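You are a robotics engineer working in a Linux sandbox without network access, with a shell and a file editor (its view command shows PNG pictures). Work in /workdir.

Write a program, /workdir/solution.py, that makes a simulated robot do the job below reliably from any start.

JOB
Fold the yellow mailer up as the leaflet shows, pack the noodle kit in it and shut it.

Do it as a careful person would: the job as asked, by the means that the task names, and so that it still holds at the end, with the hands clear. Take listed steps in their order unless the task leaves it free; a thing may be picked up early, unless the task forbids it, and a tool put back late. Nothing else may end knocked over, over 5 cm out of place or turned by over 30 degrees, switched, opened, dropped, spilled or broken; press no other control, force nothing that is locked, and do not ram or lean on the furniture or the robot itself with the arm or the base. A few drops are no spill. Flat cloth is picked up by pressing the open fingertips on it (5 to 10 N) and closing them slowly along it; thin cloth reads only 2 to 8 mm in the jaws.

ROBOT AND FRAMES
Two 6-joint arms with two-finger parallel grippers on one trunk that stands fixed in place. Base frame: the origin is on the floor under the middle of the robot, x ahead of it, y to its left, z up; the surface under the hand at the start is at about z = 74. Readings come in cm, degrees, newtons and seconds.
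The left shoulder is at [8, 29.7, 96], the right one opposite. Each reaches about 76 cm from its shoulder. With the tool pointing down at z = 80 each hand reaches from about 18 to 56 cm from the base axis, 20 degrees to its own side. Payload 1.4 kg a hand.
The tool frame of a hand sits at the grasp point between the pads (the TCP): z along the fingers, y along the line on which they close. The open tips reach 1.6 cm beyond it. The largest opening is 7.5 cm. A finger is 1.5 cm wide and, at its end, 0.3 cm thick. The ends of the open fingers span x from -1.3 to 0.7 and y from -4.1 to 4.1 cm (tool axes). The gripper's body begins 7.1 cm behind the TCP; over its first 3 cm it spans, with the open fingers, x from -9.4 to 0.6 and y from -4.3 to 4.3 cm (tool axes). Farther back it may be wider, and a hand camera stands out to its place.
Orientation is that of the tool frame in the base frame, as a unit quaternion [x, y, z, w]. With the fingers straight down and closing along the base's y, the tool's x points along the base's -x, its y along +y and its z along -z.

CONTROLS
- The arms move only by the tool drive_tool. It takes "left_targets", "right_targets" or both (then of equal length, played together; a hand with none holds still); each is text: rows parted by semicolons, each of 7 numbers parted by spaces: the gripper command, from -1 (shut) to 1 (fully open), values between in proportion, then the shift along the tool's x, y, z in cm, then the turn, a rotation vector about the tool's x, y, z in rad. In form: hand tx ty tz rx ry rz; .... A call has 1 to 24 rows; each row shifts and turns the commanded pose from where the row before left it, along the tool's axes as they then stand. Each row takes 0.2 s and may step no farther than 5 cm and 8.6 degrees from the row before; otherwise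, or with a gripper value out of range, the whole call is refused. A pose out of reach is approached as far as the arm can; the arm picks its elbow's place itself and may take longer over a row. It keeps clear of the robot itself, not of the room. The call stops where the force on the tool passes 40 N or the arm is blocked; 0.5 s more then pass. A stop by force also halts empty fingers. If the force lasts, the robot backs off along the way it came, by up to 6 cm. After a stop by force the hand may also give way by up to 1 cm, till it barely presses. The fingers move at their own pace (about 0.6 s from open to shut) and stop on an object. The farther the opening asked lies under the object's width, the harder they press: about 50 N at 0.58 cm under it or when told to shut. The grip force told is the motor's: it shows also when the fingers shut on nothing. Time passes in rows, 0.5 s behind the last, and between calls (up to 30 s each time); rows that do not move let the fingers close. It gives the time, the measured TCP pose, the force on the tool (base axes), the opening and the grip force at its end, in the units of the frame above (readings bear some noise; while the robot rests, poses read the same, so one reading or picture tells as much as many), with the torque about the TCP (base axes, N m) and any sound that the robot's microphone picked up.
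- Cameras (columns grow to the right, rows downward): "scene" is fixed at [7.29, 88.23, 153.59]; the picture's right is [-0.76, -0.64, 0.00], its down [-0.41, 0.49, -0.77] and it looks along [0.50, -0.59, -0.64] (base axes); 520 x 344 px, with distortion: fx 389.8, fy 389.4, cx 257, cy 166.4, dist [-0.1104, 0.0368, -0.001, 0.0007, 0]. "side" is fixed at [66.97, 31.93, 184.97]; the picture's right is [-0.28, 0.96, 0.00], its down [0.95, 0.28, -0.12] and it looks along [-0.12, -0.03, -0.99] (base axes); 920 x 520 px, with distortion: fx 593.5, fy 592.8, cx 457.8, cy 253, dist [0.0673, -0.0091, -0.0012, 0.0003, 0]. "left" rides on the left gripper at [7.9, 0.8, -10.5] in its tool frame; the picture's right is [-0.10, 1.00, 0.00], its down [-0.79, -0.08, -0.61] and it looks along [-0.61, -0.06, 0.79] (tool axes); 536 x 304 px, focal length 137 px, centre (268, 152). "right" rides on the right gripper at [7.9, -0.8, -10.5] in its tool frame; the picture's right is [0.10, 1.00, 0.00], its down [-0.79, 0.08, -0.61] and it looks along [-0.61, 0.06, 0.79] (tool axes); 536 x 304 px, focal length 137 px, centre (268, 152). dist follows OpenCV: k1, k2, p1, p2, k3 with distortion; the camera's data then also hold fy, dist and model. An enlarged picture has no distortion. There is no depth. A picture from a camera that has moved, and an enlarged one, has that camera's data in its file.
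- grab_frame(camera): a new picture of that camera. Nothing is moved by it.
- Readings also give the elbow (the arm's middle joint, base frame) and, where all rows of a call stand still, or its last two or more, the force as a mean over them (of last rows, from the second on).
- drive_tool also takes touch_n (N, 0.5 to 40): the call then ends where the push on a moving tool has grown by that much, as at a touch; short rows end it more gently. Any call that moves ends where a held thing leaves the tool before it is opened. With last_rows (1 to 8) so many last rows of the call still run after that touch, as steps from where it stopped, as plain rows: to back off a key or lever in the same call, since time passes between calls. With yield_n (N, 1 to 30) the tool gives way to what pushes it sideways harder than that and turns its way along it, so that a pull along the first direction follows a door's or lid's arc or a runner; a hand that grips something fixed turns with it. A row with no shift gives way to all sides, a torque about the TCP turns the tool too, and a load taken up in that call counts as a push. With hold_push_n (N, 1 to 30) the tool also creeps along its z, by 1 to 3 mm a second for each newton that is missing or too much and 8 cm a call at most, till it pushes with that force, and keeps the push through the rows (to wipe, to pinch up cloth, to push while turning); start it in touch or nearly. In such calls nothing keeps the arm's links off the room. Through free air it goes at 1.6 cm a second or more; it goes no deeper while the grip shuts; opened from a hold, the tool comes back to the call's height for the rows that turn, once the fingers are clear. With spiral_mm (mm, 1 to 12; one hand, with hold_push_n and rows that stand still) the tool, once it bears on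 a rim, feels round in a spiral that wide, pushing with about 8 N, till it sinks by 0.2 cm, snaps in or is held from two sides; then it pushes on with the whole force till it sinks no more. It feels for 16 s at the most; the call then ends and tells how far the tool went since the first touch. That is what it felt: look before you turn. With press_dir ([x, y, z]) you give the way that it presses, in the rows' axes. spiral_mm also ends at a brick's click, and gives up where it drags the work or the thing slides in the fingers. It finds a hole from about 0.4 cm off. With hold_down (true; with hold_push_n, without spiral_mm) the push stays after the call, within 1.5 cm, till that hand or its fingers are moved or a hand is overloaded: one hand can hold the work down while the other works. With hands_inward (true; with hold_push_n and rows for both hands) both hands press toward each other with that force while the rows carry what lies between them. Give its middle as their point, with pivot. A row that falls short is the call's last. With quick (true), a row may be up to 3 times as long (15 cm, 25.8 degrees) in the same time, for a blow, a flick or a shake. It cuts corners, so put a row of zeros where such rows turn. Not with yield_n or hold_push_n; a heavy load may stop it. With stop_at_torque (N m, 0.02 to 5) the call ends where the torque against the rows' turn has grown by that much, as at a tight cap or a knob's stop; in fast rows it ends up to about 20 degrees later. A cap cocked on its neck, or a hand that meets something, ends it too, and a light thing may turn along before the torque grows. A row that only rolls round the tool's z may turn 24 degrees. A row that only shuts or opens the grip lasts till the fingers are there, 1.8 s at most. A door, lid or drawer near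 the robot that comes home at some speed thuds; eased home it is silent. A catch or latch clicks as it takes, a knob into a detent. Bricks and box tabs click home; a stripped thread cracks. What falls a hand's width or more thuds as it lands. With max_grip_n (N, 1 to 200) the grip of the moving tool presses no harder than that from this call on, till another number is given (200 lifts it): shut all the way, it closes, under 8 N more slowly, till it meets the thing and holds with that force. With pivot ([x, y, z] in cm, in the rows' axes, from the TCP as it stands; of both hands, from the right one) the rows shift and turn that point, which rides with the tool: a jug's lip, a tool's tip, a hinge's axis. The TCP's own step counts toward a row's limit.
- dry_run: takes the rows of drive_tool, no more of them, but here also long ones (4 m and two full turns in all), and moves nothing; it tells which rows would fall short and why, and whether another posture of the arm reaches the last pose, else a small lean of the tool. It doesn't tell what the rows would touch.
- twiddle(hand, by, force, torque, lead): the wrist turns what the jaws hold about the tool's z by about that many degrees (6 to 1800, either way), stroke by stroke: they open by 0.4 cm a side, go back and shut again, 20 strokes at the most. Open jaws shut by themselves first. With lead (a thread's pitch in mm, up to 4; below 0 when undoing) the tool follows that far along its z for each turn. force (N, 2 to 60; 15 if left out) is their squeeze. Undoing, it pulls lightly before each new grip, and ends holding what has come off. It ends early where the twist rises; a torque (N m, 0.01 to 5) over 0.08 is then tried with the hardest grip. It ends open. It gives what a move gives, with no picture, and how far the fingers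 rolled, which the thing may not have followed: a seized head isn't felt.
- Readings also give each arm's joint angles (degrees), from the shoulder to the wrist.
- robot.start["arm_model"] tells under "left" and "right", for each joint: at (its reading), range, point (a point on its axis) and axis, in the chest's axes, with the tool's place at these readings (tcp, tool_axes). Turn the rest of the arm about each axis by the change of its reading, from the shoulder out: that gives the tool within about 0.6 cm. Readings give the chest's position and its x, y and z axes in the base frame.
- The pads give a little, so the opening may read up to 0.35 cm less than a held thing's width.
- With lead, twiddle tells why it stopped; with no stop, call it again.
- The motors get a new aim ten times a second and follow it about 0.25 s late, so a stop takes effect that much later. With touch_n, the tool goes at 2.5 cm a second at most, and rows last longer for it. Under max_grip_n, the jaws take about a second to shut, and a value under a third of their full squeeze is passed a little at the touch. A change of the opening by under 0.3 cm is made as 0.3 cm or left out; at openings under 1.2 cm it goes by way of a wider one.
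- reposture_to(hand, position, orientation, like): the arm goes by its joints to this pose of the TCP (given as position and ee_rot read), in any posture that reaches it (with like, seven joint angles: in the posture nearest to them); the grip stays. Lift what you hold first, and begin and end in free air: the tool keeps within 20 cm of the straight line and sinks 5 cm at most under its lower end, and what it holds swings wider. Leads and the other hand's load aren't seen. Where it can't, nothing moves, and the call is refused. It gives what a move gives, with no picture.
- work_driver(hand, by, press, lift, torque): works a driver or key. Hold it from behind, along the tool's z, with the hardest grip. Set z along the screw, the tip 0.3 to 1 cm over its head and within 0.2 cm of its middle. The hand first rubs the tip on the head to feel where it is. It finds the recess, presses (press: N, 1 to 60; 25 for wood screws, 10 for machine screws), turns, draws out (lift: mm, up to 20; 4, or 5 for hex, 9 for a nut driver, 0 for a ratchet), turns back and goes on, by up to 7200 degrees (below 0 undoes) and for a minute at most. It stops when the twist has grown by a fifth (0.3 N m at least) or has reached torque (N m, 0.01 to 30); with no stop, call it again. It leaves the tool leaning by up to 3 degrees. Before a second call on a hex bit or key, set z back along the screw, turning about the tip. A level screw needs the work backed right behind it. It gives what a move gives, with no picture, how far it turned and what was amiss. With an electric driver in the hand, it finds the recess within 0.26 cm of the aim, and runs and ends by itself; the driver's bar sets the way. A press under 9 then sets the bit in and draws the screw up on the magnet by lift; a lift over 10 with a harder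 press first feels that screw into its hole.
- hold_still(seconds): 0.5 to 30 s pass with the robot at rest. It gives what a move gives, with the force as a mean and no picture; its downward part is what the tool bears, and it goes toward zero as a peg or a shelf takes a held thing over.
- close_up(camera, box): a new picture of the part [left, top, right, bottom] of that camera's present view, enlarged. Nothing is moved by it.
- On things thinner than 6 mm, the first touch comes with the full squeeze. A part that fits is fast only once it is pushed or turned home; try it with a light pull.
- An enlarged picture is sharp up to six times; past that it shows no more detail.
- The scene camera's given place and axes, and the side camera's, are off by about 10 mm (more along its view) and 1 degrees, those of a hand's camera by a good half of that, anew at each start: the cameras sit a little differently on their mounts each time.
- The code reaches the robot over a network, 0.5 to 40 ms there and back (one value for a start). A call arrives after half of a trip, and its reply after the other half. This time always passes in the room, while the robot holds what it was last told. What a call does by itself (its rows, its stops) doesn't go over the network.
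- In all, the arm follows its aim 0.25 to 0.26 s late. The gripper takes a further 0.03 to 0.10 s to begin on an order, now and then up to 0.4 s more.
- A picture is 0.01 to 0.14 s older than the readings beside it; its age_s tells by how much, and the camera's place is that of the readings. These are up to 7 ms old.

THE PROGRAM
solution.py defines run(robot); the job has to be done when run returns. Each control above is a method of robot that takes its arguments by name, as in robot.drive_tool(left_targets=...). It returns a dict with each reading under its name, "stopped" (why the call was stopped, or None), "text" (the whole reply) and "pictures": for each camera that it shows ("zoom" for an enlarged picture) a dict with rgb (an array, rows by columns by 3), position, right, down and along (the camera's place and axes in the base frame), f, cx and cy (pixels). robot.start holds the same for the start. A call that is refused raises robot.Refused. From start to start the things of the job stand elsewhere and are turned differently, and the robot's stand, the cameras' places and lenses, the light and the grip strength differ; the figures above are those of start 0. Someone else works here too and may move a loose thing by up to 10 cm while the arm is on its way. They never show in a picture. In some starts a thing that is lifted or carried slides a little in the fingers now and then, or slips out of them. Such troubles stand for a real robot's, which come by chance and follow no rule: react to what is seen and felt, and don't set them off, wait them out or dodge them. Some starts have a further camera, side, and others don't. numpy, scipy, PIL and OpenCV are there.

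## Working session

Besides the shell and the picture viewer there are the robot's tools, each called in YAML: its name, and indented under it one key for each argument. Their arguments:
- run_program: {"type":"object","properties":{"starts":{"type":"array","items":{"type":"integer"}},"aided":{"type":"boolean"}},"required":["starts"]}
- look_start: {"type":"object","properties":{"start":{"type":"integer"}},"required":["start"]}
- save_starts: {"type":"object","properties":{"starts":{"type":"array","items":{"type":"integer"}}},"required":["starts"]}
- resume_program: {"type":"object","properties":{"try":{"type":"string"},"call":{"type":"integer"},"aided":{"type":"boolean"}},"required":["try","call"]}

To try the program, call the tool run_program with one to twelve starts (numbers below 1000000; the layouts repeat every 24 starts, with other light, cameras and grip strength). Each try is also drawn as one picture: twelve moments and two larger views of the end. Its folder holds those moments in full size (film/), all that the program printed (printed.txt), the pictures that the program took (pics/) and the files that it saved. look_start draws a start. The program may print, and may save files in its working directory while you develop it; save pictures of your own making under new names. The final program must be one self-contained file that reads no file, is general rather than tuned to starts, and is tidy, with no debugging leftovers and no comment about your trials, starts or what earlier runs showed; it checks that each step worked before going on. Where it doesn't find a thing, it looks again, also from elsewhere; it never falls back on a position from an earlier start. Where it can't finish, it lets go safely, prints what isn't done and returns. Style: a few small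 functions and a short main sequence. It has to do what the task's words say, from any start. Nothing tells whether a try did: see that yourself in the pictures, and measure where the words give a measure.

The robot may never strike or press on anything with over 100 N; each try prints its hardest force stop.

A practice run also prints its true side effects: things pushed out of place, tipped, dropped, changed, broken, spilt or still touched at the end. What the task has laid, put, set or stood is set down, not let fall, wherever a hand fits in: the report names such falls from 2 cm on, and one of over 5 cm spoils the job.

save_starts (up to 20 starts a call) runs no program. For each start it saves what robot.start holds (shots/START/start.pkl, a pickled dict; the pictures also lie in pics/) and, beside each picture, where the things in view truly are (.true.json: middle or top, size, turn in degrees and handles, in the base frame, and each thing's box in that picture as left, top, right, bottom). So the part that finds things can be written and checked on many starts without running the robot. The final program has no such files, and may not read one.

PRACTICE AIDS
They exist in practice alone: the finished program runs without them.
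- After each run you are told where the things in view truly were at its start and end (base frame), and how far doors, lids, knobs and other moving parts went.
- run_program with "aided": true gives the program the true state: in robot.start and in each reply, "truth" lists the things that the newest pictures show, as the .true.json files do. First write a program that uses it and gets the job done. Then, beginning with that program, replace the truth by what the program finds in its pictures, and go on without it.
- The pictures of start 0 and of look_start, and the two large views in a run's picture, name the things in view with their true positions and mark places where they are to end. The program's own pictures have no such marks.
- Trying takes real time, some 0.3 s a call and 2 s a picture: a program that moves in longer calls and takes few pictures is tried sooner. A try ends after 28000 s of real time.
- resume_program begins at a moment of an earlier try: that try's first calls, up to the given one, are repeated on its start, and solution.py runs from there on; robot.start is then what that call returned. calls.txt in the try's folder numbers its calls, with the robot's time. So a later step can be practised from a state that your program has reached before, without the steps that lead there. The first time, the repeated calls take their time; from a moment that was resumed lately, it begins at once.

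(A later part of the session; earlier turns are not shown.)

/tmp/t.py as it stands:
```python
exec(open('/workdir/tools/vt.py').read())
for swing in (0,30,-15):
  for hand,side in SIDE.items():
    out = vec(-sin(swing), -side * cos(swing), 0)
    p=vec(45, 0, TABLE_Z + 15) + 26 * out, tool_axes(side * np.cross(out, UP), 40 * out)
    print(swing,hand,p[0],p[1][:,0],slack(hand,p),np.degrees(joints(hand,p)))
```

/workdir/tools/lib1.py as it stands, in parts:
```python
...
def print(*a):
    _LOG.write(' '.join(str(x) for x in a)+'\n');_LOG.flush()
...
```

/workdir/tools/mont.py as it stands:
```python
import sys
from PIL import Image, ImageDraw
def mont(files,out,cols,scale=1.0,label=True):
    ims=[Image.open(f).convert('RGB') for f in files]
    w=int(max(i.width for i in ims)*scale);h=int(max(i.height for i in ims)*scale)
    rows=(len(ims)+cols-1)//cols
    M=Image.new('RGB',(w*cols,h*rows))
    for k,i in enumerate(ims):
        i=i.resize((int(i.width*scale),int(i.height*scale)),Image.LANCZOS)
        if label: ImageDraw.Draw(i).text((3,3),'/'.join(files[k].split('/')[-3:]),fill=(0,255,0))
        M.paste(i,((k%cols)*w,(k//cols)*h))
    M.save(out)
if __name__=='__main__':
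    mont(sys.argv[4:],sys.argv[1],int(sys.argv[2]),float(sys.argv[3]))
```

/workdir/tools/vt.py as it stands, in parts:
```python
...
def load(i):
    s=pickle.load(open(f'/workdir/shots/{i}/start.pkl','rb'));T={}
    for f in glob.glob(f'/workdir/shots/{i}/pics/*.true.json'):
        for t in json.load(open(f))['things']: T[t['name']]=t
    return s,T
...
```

```bash
cd /workdir && for d in runs/171_*; do echo "== $d"; grep -E " KIT |drawn|kit gripped|^kit " $d/log.txt | cut -c1-200 | head -24; done
```

```text
== runs/171_start103
#92 KIT [ 54.2 -18.6  79.6] -42 pitch 30 fit [ 0.5 -0.5 -0.  -0.2 -5.1] score 1705/2362 err [-1.6 -2.4  3.7] 20 tilt 0
#112 KIT [ 56.7 -19.9  76.9] -36 pitch 36 fit [ 3.3 -0.2 -1.4  6.6 -9.6] score 3400/4638 err [ 0.9 -3.7  1. ] 26 tilt 0
#112 KIT [ 56.1 -16.3  75.9] 117 pitch 0 fit [-1.3  0.6  0.   0.  -2.7] score 4264/4904 err [ 0.3 -0.1  0. ] -1 tilt 0
#118 KIT [ 54.9 -17.1  78.1] -70 pitch -14 fit [  2.2   0.6  -1.1 -40.7 -36.2] score 2897/3830 err [-0.9 -0.9  2.2] -8 tilt 0
#118 KIT [ 55.9 -16.1  75.9] 118 pitch 0 fit [ 1.   0.6  0.   0.  -2.1] score 3104/3664 err [0.1 0.1 0. ] 0 tilt 0
#124 KIT [ 55.5 -15.9  75.8] -56 pitch 10 fit [  2.5   2.4  -3.6 -18.6 -19.7] score 2273/2486 err [-0.3  0.3 -0.1] 6 tilt 0
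#124 KIT [ 55.8 -16.1  75.9] 118 pitch 0 fit [ 1.2  0.6  0.   0.  -2.4] score 2408/2883 err [-0.   0.1  0. ] 0 tilt 0
#128 kit gripped: M(45.9 27.1 -62 0)  | r(42.9 -11.4 1.5) lag(-0.1 -0.1 -0.2) F(-0 -0 1) w5.60
#137 KIT [ 67.1 -25.6  75.5] 4 pitch -1 fit [  4.6   0.   -2.7 -28.  -33.4] score 3147/3465 err [ 0.4 -0.3 -0.4] 0 tilt 0
#137 KIT [ 66.9 -25.5  75.9] 4 pitch 0 fit [-0.1 -1.2  0.   0.   4. ] score 3010/3536 err [ 0.2 -0.2  0. ] 0 tilt 0
#605 KIT [ 66.9 -25.4  75.9] 4 pitch 0 fit [  5.3   0.3  -1.9 -28.8 -20.5] score 3181/3552 err [ 0.2 -0.1 -0. ] 0 tilt 0
#605 KIT [ 66.8 -25.3  75.9] 4 pitch 0 fit [-0.2 -1.   0.   0.   4. ] score 3093/3575 err [0.1 0.  0. ] 0 tilt 0
#609 kit gripped:  | r(25.4 24.7 1.6) lag(0.1 -0.0 -0.3) F(0 -2 0) w5.60
#616 KIT [ 41.7 -23.9  84.2] -90 pitch 1 fit [ 0.   0.  -0.1  1.6  0. ] score 3019/3665 err [ 0.1 -0.2  0.2] 0 tilt 7
#622 KIT [41.4 -0.8 85. ] -90 pitch -1 fit [1.3 0.  0.6 0.8 0. ] score 4166/4761 err [-0.2 -1.2  1. ] 0 tilt 8
#628 KIT [41.5  0.4 84.2] -90 pitch -1 fit [1.2 0.  0.5 0.6 0. ] score 3906/4526 err [-0.2 -1.   0.9] 0 tilt 8
kit [41.8, 1.5, 77.9] 90.00 8 seen local [-1.3 -0.3  0. ] 0.00
#633 KIT [41.6  1.3 78.2] -90 pitch -1 fit [ 0.3  0.  -0.   0.8  0. ] score 3193/3517 err [-0.2 -0.2  0.3] 0 tilt 8
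kit [41.8, 1.5, 76.1] 90.00 0 seen local [-1.2   0.18  0.  ] 1.00
#646 KIT [41.8  1.5 76.7] -90 pitch 0 fit [-1.3  0.5  0.8 -0.3  1. ] score 2902/3034 err [-0.   0.   0.6] 0 tilt 0
#650 kit gripped:  | r(-1.4 0.2 2.0) lag(0.1 -0.2 -0.4) F(-0 -0 2) w5.88
kit [41.5, 0.2, 76.1] 90.00 0 seen local [ 0.1 -0.1  0. ] 1.00
#664 KIT [41.6  0.2 76.5] -90 pitch 2 fit [-0.   0.3  0.6  2.   0.8] score 3210/3326 err [0.1 0.  0.4] 0 tilt 0
== runs/171_start110
#91 KIT [ 44.6 -13.7  75.7] -49 pitch 9 fit [  3.5   0.3  -3.1 -20.1 -12.7] score 4662/5575 err [ 0.3 -0.3 -0.2] 3 tilt 0
#91 KIT [ 44.6 -13.7  75.9] 128 pitch 0 fit [-0.6  1.1  0.   0.  -3.5] score 4651/5855 err [ 0.3 -0.3  0. ] 0 tilt 0
#95 kit gripped: M(46.1 30.4 -142 0)  | r(28.3 33.9 1.3) lag(-0.0 -0.1 -0.0) F(-0 -0 1) w5.60
#104 KIT [ 66.6 -25.5  75.4] 5 pitch -1 fit [  4.3   0.4  -3.  -27.6 -32.8] score 3161/3716 err [ 0.5 -0.4 -0.5] 1 tilt 0
#104 KIT [ 66.3 -25.4  75.9] 4 pitch 0 fit [ 0.8 -1.1  0.   0.   4. ] score 2890/3883 err [ 0.2 -0.3  0. ] 0 tilt 0
#591 KIT [ 66.4 -25.4  75.5] 5 pitch 1 fit [  7.3  -2.   -1.1 -25.5 -32.1] score 3005/3667 err [ 0.3 -0.3 -0.4] 1 tilt 0
#591 KIT [ 66.3 -25.2  75.9] 4 pitch 0 fit [ 0.8 -0.9  0.   0.   3.9] score 2774/3871 err [ 0.2 -0.1  0. ] 0 tilt 0
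#595 kit gripped:  | r(25.1 24.2 1.0) lag(-0.1 0.2 0.3) F(-0 -0 2) w5.60
#602 KIT [ 40.6 -24.4  83.6] -90 pitch 2 fit [-0.7  0.  -0.1  2.1  0. ] score 2209/3373 err [ 0.   0.3 -0.1] 0 tilt 9
#608 KIT [40.5 -0.9 84.2] -90 pitch -1 fit [-0.1  0.  -0.1  0.2  0. ] score 2820/3508 err [ 0.   0.1 -0.1] 0 tilt 9
#614 KIT [40.5  0.2 84.2] -90 pitch 4 fit [-1.   0.   0.1  3.9  0. ] score 2792/3424 err [0.  0.8 0.1] 1 tilt 9
kit [40.6, -1.5, 78.5] 89.00 9 seen local [ 1.2 -1.3  0. ] -1.00
#619 KIT [40.4 -1.8 78.8] -91 pitch -2 fit [0.3 0.  0.3 0.8 0. ] score 3092/3400 err [-0.2 -0.4  0.3] 0 tilt 9
kit [40.5, -1.0, 76.1] 88.00 0 seen local [ 0.81 -0.49  0.  ] -1.00
#633 KIT [40.6 -1.  76.2] -91 pitch 3 fit [ 0.8  0.2  0.3  3.2 -0.2] score 3791/3987 err [0.1 0.  0.1] 1 tilt 0
#637 kit gripped:  | r(0.6 -0.5 1.7) lag(0.1 -0.0 -0.2) F(2 -1 1) w5.91
kit [39.7, -0.6, 76.1] 89.00 0 seen local [ 0.34 -0.68  0.  ] 2.00
#651 KIT [39.9 -0.6 76.5] -90 pitch 3 fit [0.4 0.  0.6 3.2 1.8] score 3612/3844 err [ 0.2 -0.   0.4] 1 tilt 0
== runs/171_start120
#91 KIT [62.  -5.4 78. ] 25 pitch 31 fit [  3.7   1.9   0.1   6.1 -29.4] score 260/422 err [-9.5  1.   2.1] 55 tilt 0
#91 KIT [71.  -6.5 75.9] -28 pitch 0 fit [  6.6  -4.3   0.    0.  -63.8] score 419/657 err [-0.5 -0.1  0. ] 2 tilt 0
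#98 KIT [72.2 -6.7 74.7] 146 pitch 4 fit [ 7.4 -6.1 -1.8 -6.  74.1] score 956/1215 err [ 0.7 -0.3 -1.2] -4 tilt 0
#98 KIT [71.3 -6.4 75.9] 149 pitch 0 fit [-0.2 -0.9  0.   0.  -6.7] score 2433/2877 err [-0.2 -0.   0. ] -1 tilt 0
#110 drawn: M(39.9 20.8 -85 0)  | r(27.7 15.3 3.7) lag(0.5 -2.1 -1.9) F(-1 3 4)
#117 KIT [64.2 -8.2 75.4] -21 pitch -1 fit [  7.6   2.4  -1.  -27.3 -34.4] score 2478/2808 err [ 0.3 -0.  -0.5] 0 tilt 0
#117 KIT [63.9 -8.3 75.9] 159 pitch 0 fit [-0.5 -0.9  0.   0.   2.8] score 2823/3217 err [ 0.  -0.1  0. ] 0 tilt 0
#128 drawn:  | r(29.9 7.3 3.7) lag(0.5 -2.0 -1.2) F(-1 3 4)
#135 KIT [ 56.2 -10.5  75.6] -13 pitch -1 fit [  5.6   2.6  -2.  -28.8 -26.2] score 3133/3595 err [ 0.1 -0.1 -0.3] 0 tilt 0
#135 KIT [ 56.  -10.6  75.9] 166 pitch 0 fit [-1.4 -0.8  0.   0.  -2.1] score 3356/3829 err [-0.1 -0.2  0. ] -1 tilt 0
#139 kit gripped:  | r(32.7 13.3 1.2) lag(-0.0 -0.1 0.1) F(0 -2 -0) w5.59
#148 KIT [ 66.8 -25.5  75.6] 5 pitch 0 fit [  8.2   0.5  -0.5 -28.9 -19.9] score 3487/3936 err [ 0.5 -0.4 -0.3] 0 tilt 0
#148 KIT [ 66.7 -25.3  75.9] 4 pitch 0 fit [-0.3  0.5  0.   0.   4.4] score 3429/3977 err [ 0.4 -0.2  0. ] -1 tilt 0
#600 KIT [ 66.5 -25.4  76. ] 5 pitch 1 fit [  7.8   0.6  -0.3 -28.3 -20. ] score 3428/4110 err [ 0.2 -0.3  0.1] 0 tilt 0
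#600 KIT [ 66.9 -25.2  75.9] 4 pitch 0 fit [-0.1  0.6  0.   0.   4.5] score 3541/3994 err [ 0.6 -0.1  0. ] -1 tilt 0
#604 kit gripped:  | r(25.5 24.7 1.2) lag(-0.1 -0.0 0.1) F(-1 0 2) w5.59
#611 KIT [ 41.6 -24.4  83.9] -91 pitch 0 fit [ 0.3  0.  -0.1  0.9  0. ] score 5513/6415 err [-0.1 -0.5 -0.1] 0 tilt 7
#617 KIT [41.6  1.  83.2] -91 pitch 0 fit [-0.1  0.  -0.8  1.   0. ] score 5945/6192 err [ 0.   0.2 -0.2] 0 tilt 7
#623 KIT [41.6  0.4 84.1] -91 pitch 2 fit [ 0.1  0.  -0.2  3.4  0. ] score 5581/6825 err [ 0.  -0.   0.4] 0 tilt 7
kit [41.8, 0.3, 78.0] -91.00 8 seen local [-0.1 -0.4  0. ] -1.00
#628 KIT [41.6  0.4 77.9] -91 pitch -3 fit [ 0.2  0.  -0.7  0.5  0. ] score 6017/6435 err [-0.2  0.1 -0.1] 0 tilt 8
kit [42.0, 0.5, 76.1] -91.00 0 seen local [ 0.2 -0.3  0. ] -1.00
#641 KIT [42.   0.4 75.9] -91 pitch 4 fit [ 0.   0.2  0.   4.4 -0.2] score 3534/3761 err [-0.  -0.1 -0.2] 0 tilt 0
#650 KIT [42.   0.5 76. ] -92 pitch 5 fit [ 0.   0.3  0.1  5.  -0.5] score 3491/3748 err [ 0.  -0.  -0.1] -1 tilt 0
== runs/171_start121
#90 KIT [ 52.6 -14.8  79.7] -19 pitch 31 fit [ 0.1 -0.3 -0.1  1.3 -6.3] score 1429/2154 err [-1.4 -3.   3.8] 25 tilt 0
#110 KIT [ 57.4 -11.4  71.6] 114 pitch 18 fit [10.2 -0.7 -3.8 -8.6 28.5] score 1578/1990 err [ 3.4  0.4 -4.3] -22 tilt 0
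#110 KIT [ 54.3 -12.1  75.9] 136 pitch 0 fit [3.1 1.5 0.  0.  3.7] score 1685/3301 err [ 0.3 -0.3  0. ] 0 tilt 0
#116 KIT [ 52.5 -13.1  79.2] 123 pitch 23 fit [ 1.   0.6 -0.4 -7.4  3.1] score 2665/4462 err [-1.5 -1.3  3.3] -13 tilt 0
#122 KIT [ 54.1 -11.9  75.5] -40 pitch 7 fit [  3.6   1.7  -3.3 -22.6 -16. ] score 2503/2654 err [ 0.1 -0.1 -0.4] 4 tilt 0
#122 KIT [ 54.  -12.   75.9] 136 pitch 0 fit [-0.7  0.7  0.   0.   4.4] score 2558/2959 err [-0.  -0.2  0. ] 0 tilt 0
#126 kit gripped: M(51.2 14.7 30 0)  | r(-10.9 -24.4 1.4) lag(-0.0 -0.1 -0.1) F(-0 1 1) w5.58
#135 KIT [ 67.1 -25.2  75.6] 4 pitch -1 fit [  5.7   0.4  -2.  -29.3 -20.7] score 3215/3565 err [ 0.3 -0.4 -0.3] 0 tilt 0
#135 KIT [ 66.9 -25.2  75.9] 4 pitch 0 fit [-0.1 -0.9  0.   0.   4.1] score 3010/3633 err [ 0.1 -0.4  0. ] 0 tilt 0
#555 KIT [ 67.2 -25.2  75.5] 5 pitch 0 fit [  7.   -1.4  -1.4 -27.4 -32.7] score 3262/3515 err [ 0.4 -0.4 -0.4] 1 tilt 0
#555 KIT [ 67.  -25.1  75.9] 4 pitch 0 fit [-0.  -0.8  0.   0.   3.6] score 3041/3638 err [ 0.2 -0.3  0. ] 0 tilt 0
#559 kit gripped:  | r(25.8 24.4 1.3) lag(0.1 0.1 -0.0) F(0 -3 -1) w5.58
#566 KIT [ 42.2 -24.3  84. ] -88 pitch -1 fit [0.3 0.  0.1 0.2 0. ] score 3942/4509 err [ 0.3 -0.8  0.2] 0 tilt 7
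#572 KIT [41.  -0.8 85.7] -88 pitch 5 fit [1.2 0.  1.8 5.4 0. ] score 4942/7146 err [ 0.  -1.8  2. ] 0 tilt 7
#578 KIT [41.5  1.8 82.1] -89 pitch -4 fit [-0.2  0.  -0.1  1.2  0. ] score 3706/4201 err [ 0.1 -0.1  0.2] -1 tilt 10
kit [41.0, 0.5, 78.3] 92.00 8 seen local [-0.22 -1.1   0.  ] 1.00
#583 KIT [41.2 -0.1 78.6] -88 pitch -2 fit [ 0.1  0.  -0.   0.4  0. ] score 3896/4180 err [ 0.2 -0.5  0.3] 0 tilt 8
kit [40.7, 0.6, 76.1] 89.00 0 seen local [-0.08 -0.7   0.  ] 1.00
#596 KIT [40.8  0.4 76.3] -91 pitch 3 fit [-0.1 -0.2  0.4  2.7  1.2] score 2522/3534 err [ 0.1 -0.2  0.2] 0 tilt 0
#605 KIT [40.8  0.4 76.1] -91 pitch 3 fit [-0.1 -0.2  0.2  3.3  1.5] score 2540/3459 err [ 0.1 -0.2  0. ] 0 tilt 0
== runs/171_start72
#91 KIT [77.5 -6.7 71.7] 100 pitch 39 fit [ 12.4 -12.4  -1.9  15.3  30.5] score 7/59 err [ 6.  -0.3 -4.2] -50 tilt 0
#91 KIT [70.8 -6.7 75.9] -30 pitch 0 fit [  5.4  -5.6   0.    0.  -77.5] score 532/829 err [-0.7 -0.3  0. ] 0 tilt 0
#97 KIT [71.8 -6.2 75.7] 150 pitch -1 fit [  5.8  -5.   -1.7 -21.1  56.5] score 1704/2026 err [ 0.3  0.2 -0.2] 0 tilt 0
#97 KIT [71.8 -6.3 75.9] 149 pitch 0 fit [-0.6 -1.6  0.   0.   4.5] score 2531/2938 err [0.3 0.1 0. ] -1 tilt 0
#109 drawn: M(39.9 20.8 -85 0)  | r(27.8 15.9 3.8) lag(0.3 -2.1 -1.9) F(-1 3 3)
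#116 KIT [64.4 -7.9 75.2] -19 pitch -1 fit [  7.9   1.4  -1.1 -24.7 -44.3] score 2239/2685 err [ 0.5  0.3 -0.7] 0 tilt 0
#116 KIT [64.  -8.2 75.9] 160 pitch 0 fit [-0.1 -0.8  0.   0.   4.3] score 2779/3268 err [ 0.1 -0.   0. ] -1 tilt 0
#125 drawn:  | r(30.2 7.1 3.7) lag(0.3 -1.9 -1.0) F(-1 3 4)
#132 KIT [ 55.9 -10.4  75.8] -9 pitch 2 fit [  5.1   2.8  -2.  -26.6 -21.8] score 3164/3640 err [-0.  -0.  -0.1] 1 tilt 0
#132 KIT [ 56.  -10.4  75.9] 170 pitch 0 fit [-1.4 -0.8  0.   0.   1.8] score 3354/3865 err [ 0.1 -0.   0. ] 0 tilt 0
#136 kit gripped:  | r(32.7 13.4 1.4) lag(-0.2 -0.1 -0.1) F(-2 -1 1) w5.58
#145 KIT [ 66.7 -25.6  75.5] 4 pitch 1 fit [  8.1   0.4  -0.7 -27.9 -20.5] score 3426/3901 err [ 0.7 -0.1 -0.4] 0 tilt 0
#145 KIT [ 66.4 -25.6  75.9] 4 pitch 0 fit [-0.4  0.3  0.   0.  -8.1] score 3383/4105 err [ 0.4 -0.1  0. ] 0 tilt 0
#595 KIT [ 66.5 -25.6  75.8] 5 pitch 1 fit [  7.8   0.5  -0.5 -27.7 -20.2] score 3366/3967 err [ 0.5 -0.1 -0.1] 1 tilt 0
#595 KIT [ 66.6 -25.4  75.9] 4 pitch 0 fit [-0.1  0.4  0.   0.  -8.2] score 3390/3994 err [0.6 0.1 0. ] 0 tilt 0
#599 kit gripped:  | r(25.9 24.6 1.5) lag(-0.5 -0.1 -0.2) F(-0 -2 1) w5.61
#606 KIT [ 42.  -24.7  83.8] -90 pitch 1 fit [ 0.2  0.  -0.2  2.2  0. ] score 5314/6137 err [-0.1 -0.2  0. ] 0 tilt 7
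#612 KIT [41.9  0.1 83.8] -90 pitch -2 fit [ 0.1  0.  -0.4  1.4  0. ] score 5212/5812 err [-0.1  0.2 -0. ] 0 tilt 8
#618 KIT [41.7 -0.1 83.7] -90 pitch -1 fit [ 0.1  0.  -0.3  1.7  0. ] score 5118/5895 err [-0.1  0.2  0. ] 0 tilt 8
kit [41.8, -0.4, 78.4] -90.00 8 seen local [ 0.4 -0.3  0. ] 0.00
#623 KIT [41.7 -0.1 78.2] -90 pitch -1 fit [ 0.   0.  -0.5  1.4  0. ] score 5281/5696 err [-0.1  0.3 -0.2] 0 tilt 8
kit [41.9, -0.4, 76.1] -90.00 0 seen local [ 0.6 -0.   0. ] 0.00
#636 KIT [41.9 -0.3 75.9] -89 pitch 5 fit [0.5 0.4 0.  5.2 1. ] score 3348/3718 err [ 0.   0.1 -0.2] 1 tilt 0
#645 KIT [41.9 -0.3 75.8] -90 pitch 5 fit [ 0.5  0.4 -0.1  4.5  0.6] score 3330/3634 err [ 0.   0.1 -0.3] 0 tilt 0
== runs/171_start96
#91 KIT [65.2 -6.7 76.5] 31 pitch 32 fit [  6.   -1.6  -0.4   3.4 -14. ] score 223/303 err [-6.3 -0.3  0.6] 61 tilt 0
#91 KIT [70.8 -6.7 75.9] -29 pitch 0 fit [  5.5  -5.6   0.    0.  -77.1] score 471/716 err [-0.7 -0.3  0. ] 1 tilt 0
#97 KIT [71.7 -6.2 75.9] -29 pitch 1 fit [  7.8   1.3  -0.4 -19.8 -55. ] score 1676/1979 err [ 0.2  0.2 -0. ] 1 tilt 0
#97 KIT [71.7 -6.3 75.9] 150 pitch 0 fit [-0.5 -1.6  0.   0.   6. ] score 2555/2841 err [0.2 0.1 0. ] 0 tilt 0
#117 KIT [71.2 -3.7 77.9] 123 pitch 16 fit [ 7.2  0.8  1.9  1.2 59.4] score 533/596 err [-3.3 -1.5  2. ] -28 tilt 0
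#117 KIT [73.7 -3.4 75.9] 149 pitch 0 fit [  4.5   6.4   0.    0.  100.8] score 2102/2747 err [-0.8 -1.2  0. ] -2 tilt 0
#124 KIT [73.1 -2.4 76.9] 150 pitch -2 fit [ 6.1 -3.3  0.  -1.9 91.1] score 491/774 err [-1.4 -0.2  1. ] -1 tilt 0
#124 KIT [74.9 -2.1 75.9] 151 pitch 0 fit [-0.5 -2.4  0.   0.  -5.1] score 1997/2371 err [0.4 0.1 0. ] 0 tilt 0
#130 KIT [73.5 -2.9 75.9] -30 pitch 1 fit [ 10.6   0.6   1.3 -26.1 -31. ] score 575/759 err [-1.  -0.7  0. ] -1 tilt 0
#130 KIT [73.5 -2.9 75.9] -31 pitch 0 fit [ 10.   -0.6   0.    0.  -30.6] score 734/935 err [-1.  -0.7  0. ] -2 tilt 0
#137 KIT [73.3 -4.  77.6] 109 pitch 23 fit [ 4.3 -3.7 -0.1 -1.6 33.6] score 503/1051 err [-1.2 -1.8  1.7] -42 tilt 0
#157 KIT [68.9 -4.4 79.5] 114 pitch 21 fit [ 4.8  2.4  2.3  2.8 49.4] score 438/544 err [-5.6 -2.2  3.6] -37 tilt 0
#163 KIT [75.2 -1.9 75.4] -29 pitch 0 fit [  8.7   2.4  -0.4 -24.2 -42.1] score 1128/1393 err [ 0.7  0.3 -0.5] 0 tilt 0
#163 KIT [74.7 -2.2 75.9] 150 pitch 0 fit [-0.2 -0.9  0.   0.  -6.1] score 1516/1826 err [ 0.2 -0.   0. ] -1 tilt 0
#169 KIT [73.4 -3.7 77. ] 108 pitch 22 fit [ 6.2 -5.8  0.2  1.3 43.4] score 218/436 err [-1.1 -1.5  1.1] -43 tilt 0
#169 KIT [74.5 -2.2 75.9] 151 pitch 0 fit [-1.1 -1.2  0.   0.  -4.7] score 1997/2406 err [-0. -0.  0.] 0 tilt 0
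#175 KIT [74.3 -2.8 75.4] -31 pitch -2 fit [ 11.6   0.7   1.2 -28.5 -32.7] score 576/783 err [-0.2 -0.6 -0.5] -2 tilt 0
#175 KIT [73.5 -3.1 75.9] -31 pitch 0 fit [ 10.   -0.8   0.    0.  -31.2] score 748/949 err [-1.  -0.9  0. ] -2 tilt 0
#182 KIT [72.8 -4.6 78.1] 104 pitch 25 fit [ 3.9 -2.5  0.2  2.  39.2] score 303/663 err [-1.7 -2.4  2.2] -47 tilt 0
#182 KIT [74.8 -2.1 75.9] 150 pitch 0 fit [ 0.7 -1.3  0.   0.   6.4] score 1963/2366 err [0.3 0.1 0. ] -1 tilt 0
#196 drawn: M(39.9 20.8 -85 0)  | r(25.1 17.0 1.5) lag(-0.4 0.2 0.1) F(-1 2 -2)
#203 KIT [71.6 -2.8 75.7] -19 pitch 1 fit [  9.6   0.1   0.4 -22.9 -44.1] score 1161/1494 err [ 0.1  0.1 -0.2] 1 tilt 0
#203 KIT [71.7 -3.  75.9] 160 pitch 0 fit [-1.6 -1.2  0.   0.   3.6] score 1575/1938 err [ 0.2 -0.1  0. ] 0 tilt 0
#210 KIT [71.7 -2.9 75.3] 158 pitch -4 fit [ 8.7 -2.8 -0.2  0.5 99.4] score 773/883 err [ 0.2  0.  -0.6] -2 tilt 0
```

```bash
cd /workdir && ls runs/*/kit*.pkl | sed 's#/kit.*##' | sort | uniq -c | awk '{print $2":"$1}' | tr '\n' ' '; ls tools; nproc; grep -l "kit.*pkl" tools/* *.py 2>/dev/null
```

```text
runs/153_start20:19 runs/154_start20:10 runs/155_start49:12 runs/156_start49:17 runs/158_start10:8 runs/158_start16:9 runs/158_start18:7 runs/158_start2:7 runs/158_start32:7 runs/158_start38:9 runs/158_start69:7 runs/158_start7:7 runs/161_start100:4 runs/161_start85:4 runs/161_start90:3 runs/161_start93:6 runs/161_start94:4 runs/164_start110:2 runs/166_start120:11 runs/171_start103:6 runs/171_start110:3 runs/171_start120:6 runs/171_start121:6 runs/171_start72:6 runs/171_start96:17 calfit.py
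crop.py
crops.py
ed.py
edge.py
exp_side.py
geo.py
holdset.py
kin.py
kt.py
last.sh
lay.py
lib0.py
lib1.py
lk.py
logs.sh
mont.py
pics.py
rect.py
seq.py
top.py
vt.py
2
solution.py
t.py
t2.py
```

```bash
cd /workdir && cat tools/kt.py; cat t.py; cat t2.py; cat src/frame.py
```

```text
exec(open('/workdir/tools/vt.py').read())
exec(open('/workdir/src/looks.py').read())
import os
def compare_kit(pose,v,score,area,margin): LASTK[:]=score,area,margin
LASTK=[]
def errs(run): return pickle.load(open(sorted(glob.glob(f'/workdir/runs/{run}/cp*.pkl'),key=lambda p:int(p.split('cp')[-1][:-4]))[0],'rb'))[0]
def handview(run,n,h='right'):
    p=loadpic(f'/workdir/runs/{run}/pics/{n:03d}_{h}.png');A=np.stack([p[k] for k in('right','down','along')],1)
    axes=Rotation.from_matrix(A@MOUNT[h][1].T).as_matrix();tip=p['position']-axes@MOUNT[h][0]
    return View(h,p,(tip,axes),errs(run)[h])
def show(views,faces,out='/workdir/v/a.png'):
    ims=[]
    for v in views:
        im=cv2.resize(v.picture['rgb'],None,fx=3,fy=3,interpolation=cv2.INTER_CUBIC)
        for f in faces: cv2.polylines(im,[np.round(16*((v.pixels(f)+.5)*3-.5)).astype('i4')],True,(0,255,255),1,cv2.LINE_AA,4)
        c=(np.concatenate([v.pixels(f) for f in faces]).mean(0)*3).astype(int);m=cv2.resize((255*v.red).astype('u1'),None,fx=3,fy=3)
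        M=np.float32([[1,0,220-c[0]],[0,1,160-c[1]]]);ims.append(np.vstack([cv2.warpAffine(im,M,(440,320)),cv2.warpAffine(np.dstack([m]*3),M,(440,320))[::2].repeat(1,0)]))
    Image.fromarray(np.hstack(ims)).save(out)
def kitset(pattern):
    out=[]
    for d in sorted(glob.glob(f'/workdir/runs/{pattern}')):
        run=d.split('/')[-1];grabs=[int(l.split()[0]) for l in open(d+'/calls.txt') if l[0].isdigit() and 'grab_frame' in l]
        pics=sorted([p for p in os.listdir(d+'/pics') if p.endswith('.png') and not p.startswith('000')],key=lambda p:int(p.split('_')[0]))
        if len(pics)!=len(grabs): print(run,len(pics),len(grabs));continue
        at=dict(zip(grabs,pics))
        for m in re.finditer(r'#(\d+) KIT \[(.*?)\] (-?\d+) fit \[(.*?)\] score (-?\d+)/(\d+) err \[(.*?)\] (-?\d+) tilt (\d+)',open(d+'/log.txt').read()):
            n=int(m[1]);c=vec(*map(float,m[2].split()));e=vec(*map(float,m[7].split()));two=[g for g in grabs if g<=n][-2:]
            if c[2]==75.9 and m[9]=='0' and int(m[6])>1500 and all('right' in at[g] for g in two) and two[1]-two[0]<4:
                out.append((run,[int(at[g].split('_')[0]) for g in two],c-e,int(m[3])-int(m[8]),e))
    return out
import sys,glob,pickle,time,os
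os.environ['OMP_NUM_THREADS']='1'
import importlib.util
spec=importlib.util.spec_from_file_location('s','/workdir/solution.py');s=importlib.util.module_from_spec(spec);spec.loader.exec_module(s)
globals().update(vars(s));cv2.setNumThreads(1)
def one(f):
    d=pickle.load(open(f,'rb'))
    if not d['kit'] or d['age']>2 or d['errors'] is None or d['span']>20: return
    views=[View(n,p,r,d['errors'][n]) for n,p,r in d['views']];middle,span=d['middle'],d['span']
    def like(k):
        if k is None: return None
        best=[]
        for half in (0,180):
            p,a=combined(k,(np.zeros(3),turn(UP,half)));*red,st=[x@a.T+p for x in kit_faces()]
            best.append(cover(views,'red',red)+cover(views,'stripe',[st]))
        return max(best)
    def found(pitch, steps):
        rest = vec(0, KIT_STRIPE * KIT_WIDTH / 2, KIT_LENGTH / 2 * sin(pitch)), turn((0, 1, 0), pitch)
        top = kit_faces()[0] @ rest[1].T + rest[0][2] * UP
        near = search(views, 'red', [top], *(at + np.arange(-span, span, 1.5) for at in middle[:2]), range(0, 360 if pitch else 180, 12))
        return match_kit(views, combined(near.pose, rest), steps)
    a=found(30,(2,2,1,8,10));b=found(0,(2,2,0,0,10))
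    geo=lambda k:(k[0][2]-74,8.5*abs(k[1][2,0])) if k else None
    return f,d['kit']['centre'],d['kit'].get('tilt'),geo(a),bool(a and is_propped(a)),like(a),like(b)
if True:
    from multiprocessing import Pool
    fs=sorted(glob.glob('runs/1[4-6]*/kit*.pkl'));print(len(fs))
    R=[];t0=time.time()
    for f in fs:
        r=one(f)
        if r: R.append(r)
        if time.time()-t0>400: print('cut at',f);break
    pickle.dump(R,open('v/kitfits.pkl','wb'));print(len(R))
    for f,c,tilt,g,pr,la,lb in R:
        if pr or (tilt or 0)>8 or (g and g[0]+g[1]>4): print(f[5:],c,tilt,np.round(g,1) if g else None,'PROP' if pr else '-',la and round(la),lb and round(lb))
import sys,glob,pickle,time,os
exec(open('/workdir/solution.py').read())
ims=[]
for f in sorted(glob.glob('runs/166_start120/kit*.pkl')):
    d=pickle.load(open(f,'rb'));views=[View(n,p,r,d['errors'][n]) for n,p,r in d['views']];k=d['kit'];m=d['mailer']
    F=Frame(*k['centre'][:2],k['yaw']);out=[]
    for v in views:
        place,axes=v.place.copy(),v.axes.copy()
        def like(x):
            v.axes=axes@rotation(np.radians(x));best=[]
            for half in (0,180):
                *red,st=Frame(*F.place[:2],F.yaw+half).carry(kit_faces());best.append(cover([v],'red',red))
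            return max(best)-3*x[2]**2
        x=climb(like,(0,0,0),(3,3,1));v.axes=axes
        out.append('%s q%s age%.2f'%(x[:2].round(1),np.degrees(joints('right',v.reading)).round().astype(int),v.picture.get('age_s',-1)))
    print(f[-10:-4],k['centre'][:2],*out)
    if f[-7:-4] in('204','253','273'):
        v=views[0];im=v.picture['rgb'].copy()
        for face in F.carry(kit_faces())+Frame(*m['centre'][:2],m['yaw']).carry(mailer_faces({})): cv2.polylines(im,[np.round(v.pixels(face)).astype(np.int32)],True,(0,255,0),1)
        ims.append(im)
cv2.imwrite('v/a.png',np.hstack(ims)[...,::-1])


class Frame:
    """Where a thing lies on the table. The mailer's x runs along its base and its y toward the lid."""

    def __init__(self, x, y, yaw):
        self.place, self.yaw, self.axes = vec(x, y, TABLE_Z), yaw, turn(UP, yaw)
        self.x, self.y, self.pose = self.axes[:, 0], self.axes[:, 1], (self.place, self.axes)

    def at(self, x, y, z=0.):
        return self.place + self.axes @ vec(x, y, z)

    def local(self, point):
        return (point - self.place) @ self.axes

    def carry(self, faces):
        return [face @ self.axes.T + self.place for face in faces]

    def toward(self, goal, share):
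        return Frame(*(self.place + share * (goal.place - self.place))[:2], self.yaw + share * wrap(goal.yaw - self.yaw))
```

```bash
cd /workdir && cp v/kitfits.pkl v/kitfits_old.pkl; sed -i "s#runs/1\[4-6\]\*/kit#runs/171*/kit#" t.py && python3 - <<'EOF'
import pickle,numpy as np
R=pickle.load(open('v/kitfits_old.pkl','rb'))
print(len(R))
for f,c,tilt,g,pr,la,lb in R:
    if pr or (tilt or 0)>8: print(f[5:],c,tilt,np.round(g,1) if g else None,'PROP' if pr else '-',la and round(la),lb and round(lb))
EOF
time python3 t.py
```

```text
143
153_start20/kit105.pkl [43.2, -3.8, 79.7] 26 [3.6 3.8] PROP 2634 2103
153_start20/kit147.pkl [42.8, -5.5, 80.1] 30 [3.9 4.3] PROP 2863 2325
153_start20/kit156.pkl [42.3, 7.0, 79.2] 23 [5.2 3.5] PROP 2324 2201
153_start20/kit160.pkl [42.3, 7.0, 79.2] 23 [3.5 3.2] PROP 2632 2388
153_start20/kit176.pkl [35.6, 0.0, 79.2] 23 [3.1 3.2] PROP 3169 2180
153_start20/kit183.pkl [39.4, 2.3, 79.2] 23 [3.2 3.3] PROP 2826 2203
153_start20/kit190.pkl [41.9, 4.7, 79.2] 23 [3.8 3.4] PROP 2573 2200
153_start20/kit207.pkl [35.0, -1.9, 79.2] 22 [3.2 3.2] PROP 2933 2143
153_start20/kit215.pkl [39.6, 1.2, 79.2] 22 [3.3 3.2] PROP 3542 2787
153_start20/kit219.pkl [39.6, 1.2, 79.2] 22 [3.2 3.2] PROP 3112 2062
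153_start20/kit226.pkl [44.0, 3.9, 79.2] 22 [3.3 3.2] PROP 2426 None
153_start20/kit26.pkl [41.2, -14.4, 80.0] 30 [4.  4.3] PROP 6348 4122
153_start20/kit49.pkl [41.8, -5.9, 80.3] 32 [4.2 4.7] PROP 2861 None
153_start20/kit71.pkl [42.2, -17.8, 79.1] 23 [3.1 3.2] PROP 5654 4405
153_start20/kit75.pkl [42.2, -17.8, 79.1] 23 [3.3 3.1] PROP 4483 3385
153_start20/kit98.pkl [42.6, -3.9, 79.7] 27 [3.5 3.9] PROP 2993 2359
154_start20/kit128.pkl [41.5, -12.3, 80.1] 32 [4.4 4.4] PROP 6401 3971
154_start20/kit152.pkl [40.8, -3.8, 80.2] 31 [4.1 4.4] PROP 2929 None
154_start20/kit26.pkl [41.4, -5.9, 80.2] 31 [4.1 4.4] PROP 3109 2293
154_start20/kit69.pkl [41.5, -13.0, 80.1] 32 [4.2 4.3] PROP 6164 3779
154_start20/kit85.pkl [41.9, -12.9, 80.0] 31 [4.1 4.3] PROP 6455 4113
155_start49/kit120.pkl [42.3, -3.2, 79.3] 23 [3.1 3.3] PROP 3755 2982
155_start49/kit124.pkl [42.3, -3.2, 79.3] 23 [3.1 3.3] PROP 3912 2882
155_start49/kit147.pkl [41.4, -2.9, 79.3] 23 [3.2 3.3] PROP 3868 3157
155_start49/kit151.pkl [41.4, -2.9, 79.3] 23 [3.1 3.5] PROP 4046 2967
155_start49/kit174.pkl [41.1, -15.4, 79.8] 30 [3.9 4. ] PROP 7356 5244
155_start49/kit197.pkl [40.7, -4.5, 79.7] 27 [3.8 3.8] PROP 4111 3040
155_start49/kit26.pkl [41.5, -6.9, 80.5] 34 [4.8 4.9] PROP 3888 2506
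155_start49/kit49.pkl [41.2, -1.9, 79.2] 22 [2.9 3.1] PROP 3921 3337
155_start49/kit53.pkl [41.2, -1.9, 79.2] 22 [3.  3.1] PROP 4278 3182
155_start49/kit76.pkl [41.1, -10.3, 82.3] 2 [6.  0.5] PROP 8382 4396
155_start49/kit84.pkl [42.5, -11.3, 80.4] 33 [4.3 4.7] PROP 4791 3426
156_start49/kit101.pkl [41.0, -12.4, 79.9] 29 None - None 4789
156_start49/kit105.pkl [41.0, -12.4, 79.9] 29 [3.9 4. ] PROP 6059 4123
156_start49/kit194.pkl [41.0, -14.4, 79.2] 24 None - None None
156_start49/kit201.pkl [41.0, -14.4, 79.2] 24 [4.3 3.6] PROP 3620 3362
156_start49/kit205.pkl [41.0, -14.4, 79.2] 24 [3.6 3.4] PROP 5869 4416
156_start49/kit41.pkl [41.1, -14.6, 79.8] 29 None - None None
156_start49/kit47.pkl [41.1, -14.6, 79.8] 29 [3.5 4. ] PROP 10569 7856
156_start49/kit51.pkl [41.1, -14.6, 79.8] 29 [4.  4.1] PROP 6060 4292
158_start10/kit550.pkl [40.9, -14.5, 80.0] 31 None - None 7070
158_start10/kit554.pkl [40.9, -14.5, 80.0] 31 [4.3 4.3] PROP 5440 3086
158_start16/kit529.pkl [41.8, -6.0, 80.3] 32 None - None None
158_start16/kit535.pkl [41.8, -6.0, 80.3] 32 [3.4 4.4] PROP 3697 None
158_start16/kit539.pkl [41.8, -6.0, 80.3] 32 [4.7 4.5] PROP 2811 1814
158_start18/kit573.pkl [43.1, -15.9, 79.6] 26 None - None None
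158_start18/kit579.pkl [43.1, -15.9, 79.6] 26 [3.6 3.9] PROP 6758 4689
158_start2/kit520.pkl [40.5, -19.2, 79.0] 22 None - None None
158_start2/kit526.pkl [40.5, -19.2, 79.0] 22 [3.5 3.8] PROP 4466 3598
158_start32/kit547.pkl [41.2, -17.0, 79.3] 25 None - None None
158_start32/kit553.pkl [41.2, -17.0, 79.3] 25 [3.3 3.8] PROP 4185 2957
158_start38/kit578.pkl [41.6, -14.0, 80.1] 32 None - None None
158_start38/kit584.pkl [41.6, -14.0, 80.1] 32 [4.1 4.5] PROP 6096 4054
158_start7/kit531.pkl [41.4, -18.1, 79.1] 24 None - None None
158_start7/kit537.pkl [41.4, -18.1, 79.1] 24 [3.7 3.5] PROP 4934 4179
44
44
171_start103/kit112.pkl [55.8, -16.2, 75.9] 0 [1.4 5. ] - 4589 6295
171_start103/kit118.pkl [55.8, -16.2, 75.9] 0 [2.2 2. ] - 4510 4984
171_start103/kit92.pkl [55.8, -16.2, 75.9] 0 [4.  4.2] PROP 2768 4080
171_start120/kit91.pkl [71.5, -6.4, 75.9] 0 [2.5 4.4] - 576 752
171_start121/kit116.pkl [54.0, -11.8, 75.9] 0 [3.4 3.3] PROP 4300 5377
171_start121/kit90.pkl [54.0, -11.8, 75.9] 0 [4.1 4.4] PROP 2313 4125
171_start96/kit117.pkl [74.5, -2.2, 75.9] 0 [2.3 2.3] - 3355 3459
171_start96/kit137.pkl [74.5, -2.2, 75.9] 0 [2.  3.3] PROP 2744 3895
171_start96/kit157.pkl [74.5, -2.2, 75.9] 0 [3.9 3.1] PROP 3366 2973
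171_start96/kit91.pkl [71.5, -6.4, 75.9] 0 [0.9 4.5] - 245 760
real	0m59.540s
user	0m59.292s
sys	0m0.196s
```

```bash
cd /workdir && sed -n 1,60p runs/171_start96/log.txt | cut -c1-190; cat tools/pics.py
```

```text
calibrated 0.97 [ 0.5 -0.1  0.2 -0.2  1.3  2.3 -0.   0.2 -0.  -0.1  0.2 -0.5] [-0.5  0.4  0.1 -5.2 -0.4  0.1  0.  -0.2 -0.1  0.2  0.6 -0.1]
== calibrated @84 t=143
#91 KIT [65.2 -6.7 76.5] 31 pitch 32 fit [  6.   -1.6  -0.4   3.4 -14. ] score 223/303 err [-6.3 -0.3  0.6] 61 tilt 0
#91 KIT [70.8 -6.7 75.9] -29 pitch 0 fit [  5.5  -5.6   0.    0.  -77.1] score 471/716 err [-0.7 -0.3  0. ] 1 tilt 0
#97 KIT [71.7 -6.2 75.9] -29 pitch 1 fit [  7.8   1.3  -0.4 -19.8 -55. ] score 1676/1979 err [ 0.2  0.2 -0. ] 1 tilt 0
#97 KIT [71.7 -6.3 75.9] 150 pitch 0 fit [-0.5 -1.6  0.   0.   6. ] score 2555/2841 err [0.2 0.1 0. ] 0 tilt 0
  trouble in the noodle kit is in the way there was nothing to touch under the hand
#117 KIT [71.2 -3.7 77.9] 123 pitch 16 fit [ 7.2  0.8  1.9  1.2 59.4] score 533/596 err [-3.3 -1.5  2. ] -28 tilt 0
#117 KIT [73.7 -3.4 75.9] 149 pitch 0 fit [  4.5   6.4   0.    0.  100.8] score 2102/2747 err [-0.8 -1.2  0. ] -2 tilt 0
#124 KIT [73.1 -2.4 76.9] 150 pitch -2 fit [ 6.1 -3.3  0.  -1.9 91.1] score 491/774 err [-1.4 -0.2  1. ] -1 tilt 0
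#124 KIT [74.9 -2.1 75.9] 151 pitch 0 fit [-0.5 -2.4  0.   0.  -5.1] score 1997/2371 err [0.4 0.1 0. ] 0 tilt 0
#130 KIT [73.5 -2.9 75.9] -30 pitch 1 fit [ 10.6   0.6   1.3 -26.1 -31. ] score 575/759 err [-1.  -0.7  0. ] -1 tilt 0
#130 KIT [73.5 -2.9 75.9] -31 pitch 0 fit [ 10.   -0.6   0.    0.  -30.6] score 734/935 err [-1.  -0.7  0. ] -2 tilt 0
#137 KIT [73.3 -4.  77.6] 109 pitch 23 fit [ 4.3 -3.7 -0.1 -1.6 33.6] score 503/1051 err [-1.2 -1.8  1.7] -42 tilt 0
  trouble in the noodle kit is in the way there was nothing to touch under the hand
#157 KIT [68.9 -4.4 79.5] 114 pitch 21 fit [ 4.8  2.4  2.3  2.8 49.4] score 438/544 err [-5.6 -2.2  3.6] -37 tilt 0
#163 KIT [75.2 -1.9 75.4] -29 pitch 0 fit [  8.7   2.4  -0.4 -24.2 -42.1] score 1128/1393 err [ 0.7  0.3 -0.5] 0 tilt 0
#163 KIT [74.7 -2.2 75.9] 150 pitch 0 fit [-0.2 -0.9  0.   0.  -6.1] score 1516/1826 err [ 0.2 -0.   0. ] -1 tilt 0
#169 KIT [73.4 -3.7 77. ] 108 pitch 22 fit [ 6.2 -5.8  0.2  1.3 43.4] score 218/436 err [-1.1 -1.5  1.1] -43 tilt 0
#169 KIT [74.5 -2.2 75.9] 151 pitch 0 fit [-1.1 -1.2  0.   0.  -4.7] score 1997/2406 err [-0. -0.  0.] 0 tilt 0
#175 KIT [74.3 -2.8 75.4] -31 pitch -2 fit [ 11.6   0.7   1.2 -28.5 -32.7] score 576/783 err [-0.2 -0.6 -0.5] -2 tilt 0
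#175 KIT [73.5 -3.1 75.9] -31 pitch 0 fit [ 10.   -0.8   0.    0.  -31.2] score 748/949 err [-1.  -0.9  0. ] -2 tilt 0
#182 KIT [72.8 -4.6 78.1] 104 pitch 25 fit [ 3.9 -2.5  0.2  2.  39.2] score 303/663 err [-1.7 -2.4  2.2] -47 tilt 0
#182 KIT [74.8 -2.1 75.9] 150 pitch 0 fit [ 0.7 -1.3  0.   0.   6.4] score 1963/2366 err [0.3 0.1 0. ] -1 tilt 0
#196 drawn: M(39.9 20.8 -85 0)  | r(25.1 17.0 1.5) lag(-0.4 0.2 0.1) F(-1 2 -2)
#203 KIT [71.6 -2.8 75.7] -19 pitch 1 fit [  9.6   0.1   0.4 -22.9 -44.1] score 1161/1494 err [ 0.1  0.1 -0.2] 1 tilt 0
#203 KIT [71.7 -3.  75.9] 160 pitch 0 fit [-1.6 -1.2  0.   0.   3.6] score 1575/1938 err [ 0.2 -0.1  0. ] 0 tilt 0
#210 KIT [71.7 -2.9 75.3] 158 pitch -4 fit [ 8.7 -2.8 -0.2  0.5 99.4] score 773/883 err [ 0.2  0.  -0.6] -2 tilt 0
#210 KIT [71.6 -3.1 75.9] 160 pitch 0 fit [-1.3 -1.3  0.   0.   4.4] score 2396/2722 err [ 0.1 -0.2  0. ] 0 tilt 0
#224 drawn:  | r(26.1 15.0 3.8) lag(0.3 -1.8 -1.9) F(-1 4 4)
#231 KIT [64.  -5.3 75.6] -11 pitch 0 fit [  8.6   0.7  -0.3 -26.1 -36.1] score 2480/2767 err [ 0.4 -0.1 -0.3] 0 tilt 0
#231 KIT [63.8 -5.2 75.9] 169 pitch 0 fit [ 0.1 -0.8  0.   0.   0.7] score 2703/3131 err [ 0.2 -0.   0. ] 0 tilt 0
#242 drawn:  | r(28.4 6.7 3.8) lag(0.4 -1.8 -1.1) F(-0 3 3)
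#249 KIT [55.9 -7.8 76.1] -3 pitch -1 fit [  5.7   1.9  -1.4 -28.9 -28.8] score 2999/3474 err [ 0.1 -0.3  0.2] 0 tilt 0
#249 KIT [55.9 -7.6 75.9] -3 pitch 0 fit [-0.2  0.8  0.   0.  -3.1] score 3151/3571 err [ 0.1 -0.1  0. ] 0 tilt 0
#253 kit gripped:  | r(29.9 13.4 1.6) lag(-0.2 0.0 -0.3) F(1 -1 2) w5.60
#262 KIT [ 66.3 -25.6  75.8] 5 pitch 0 fit [  7.7   0.5  -0.6 -28.4 -19.9] score 3208/3766 err [ 0.3 -0.3 -0.1] 0 tilt 0
#262 KIT [ 66.4 -25.6  75.9] 5 pitch 0 fit [-0.4  0.4  0.   0.  -7.3] score 3305/3783 err [ 0.4 -0.3  0. ] 0 tilt 0
== aside @262 t=493
  afresh right [ 0.48  0.17 -0.55]
#269 LOOK 1.00 (39.7 20.8 275) err(-0.2 0.0 -0.4)
drag to [41.  1.] -85
touch 0.18 0.44
#279 dragged: M(41.0 4.0 -83 0)  | l(-6.9 0.6 0.2) lag(1.6 0.9 -0.5) F(-3 -3 9) | r(13.2 -1.8 0.3) lag(0.2 -0.6 -0.3) F(1 -1 2)
#286 LOOK 1.00 (40.8 4.1 276) err(-0.2 0.1 -0.5)
drag to [41.  1.] -39
touch 0.22 0.15
#297 dragged: M(40.3 1.0 -55 0)  | l(-9.0 2.4 0.2) lag(-3.1 -2.2 -0.4) F(3 5 10) | r(10.3 -1.4 0.1) lag(0.4 2.3 -0.5) F(-1 -7 4)
#304 LOOK 0.96 (40.2 1.1 305) err(-0.1 0.1 -0.3)
drag to [41.  1.] -10
touch 0.26 0.12
#315 dragged: M(41.4 0.8 -15 0)  | l(-6.2 7.9 0.3) lag(-4.1 -0.1 -0.4) F(8 1 10) | r(5.9 -7.8 0.1) lag(1.2 1.3 -0.5) F(-1 -0 13)
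#322 LOOK 0.98 (41.3 0.9 345) err(-0.1 0.1 -0.5)
drag to [41.  1.] 5
touch 0.27 0.19
#333 dragged: M(40.8 0.6 -3 0)  | l(-2.2 9.9 0.3) lag(-3.4 1.3 -0.4) F(4 -1 6) | r(2.7 -9.3 0.1) lag(1.4 0.4 -0.5) F(-1 -0 8)
#340 LOOK 0.98 (40.6 0.8 357) err(-0.2 0.2 0.0)
touch left 0.28
#358 pried 45 3 2.5 table -0.10: M(40.8 2.0 -3 40) ba=40 fr=15  | r(2.7 -9.0 13.5) lag(0.1 2.9 -0.1) F(-1 -8 6)
#363 under: M(40.7 0.6 -3 13) ba=13 fr=4  | r(3.5 -9.5 1.4) lag(-0.1 -0.1 -0.2) F(1 -1 -0)
import sys,os
sys.path.insert(0,'/workdir/tools')
from mont import mont
run=sys.argv[1];d='/workdir/runs/'+run;calls=[l.split() for l in open(d+'/calls.txt') if l[0].isdigit()]
pics=sorted([p for p in os.listdir(d+'/pics') if p.endswith('.png') and not p.startswith('000')],key=lambda p:int(p.split('_')[0]))
grabs=[int(c[0]) for c in calls if 'grab_frame' in c][-len(pics):];off=int(calls[0][0])-1
at=dict(zip(grabs,pics));want=[int(a) for a in sys.argv[4:]]
print({w:at.get(w) for w in want})
mont([d+'/pics/'+at[w] for w in want if w in at],'/workdir/v/a.png',int(sys.argv[2]),float(sys.argv[3]))
```

```bash
cd /workdir && grep -n -B6 -A4 "forearm" runs/171_start120/log.txt | cut -c1-200; grep -n -B5 -A3 "forearm" runs/171_start96/log.txt | cut -c1-200; grep -c forearm runs/16[01]*/log.txt runs/15[0-9]*/log.txt | grep -v ":0" | head -30
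```

```text
39-#268 LOOK 1.03 (41.5 0.9 359) err(-0.2 -0.3 0.1) ba=14/14 fr=26/30
40-== raise @268 t=467
41-touch right 0.11
42-#279 under: M(41.7 1.2 -1 0) fr=30  | l(-0.5 29.5 0.8) lag(0.3 0.0 0.4) F(0 1 -1)
43-#290 swept: ba=130  | l(-0.1 4.0 3.8) lag(-0.1 0.2 -0.1) F(-2 1 1)
44-#297 over 144 tip 143: LBea=-28 RBea=-28 ba=150 li=-4  | l(-0.1 2.8 2.6) lag(-0.1 0.1 -0.1) F(-1 3 6)
45:  !#298  the right forearm leant on something, up to 4 N
46-#305 LOOK 1.04 (41.6 1.2 359) err(-0.1 0.0 0.1) ba=90/89 LBea=-14/-13 RBea=-14/-13
47-== back @305 t=543
48-touch left 0.62
49-#314 under: LBea=-13 RBea=-13 ba=88 li=1  | r(3.3 -10.9 1.2) lag(0.0 -0.4 -0.0) F(1 -0 -0)
64-== raise @383 t=681
65-touch right 0.07
66-#396 under: fr=30  | l(-0.3 29.9 0.9) lag(0.2 -0.1 0.3) F(1 2 -1)
67-#407 swept: ba=128  | l(-0.1 4.4 3.6) lag(-0.1 0.1 0.1) F(0 1 0)
68-#414 over 144 tip 142: LBea=-23 RBea=-23 ba=148 li=-4  | l(-0.1 3.3 2.5) lag(-0.0 -0.1 -0.0) F(-1 3 7)
69:  !#415  the right forearm leant on something, up to 6 N
70-#422 LOOK 1.04 (41.0 0.5 358) err(-0.2 0.0 0.3) ba=88/87 LBea=-10/-10 RBea=-11/-10
71-== back @422 t=758
72-touch left 0.66
runs/161_start90/log.txt:1
runs/150_start9/log.txt:1
runs/153_start20/log.txt:4
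runs/155_start49/log.txt:4
runs/158_start18/log.txt:1
runs/158_start38/log.txt:1
```

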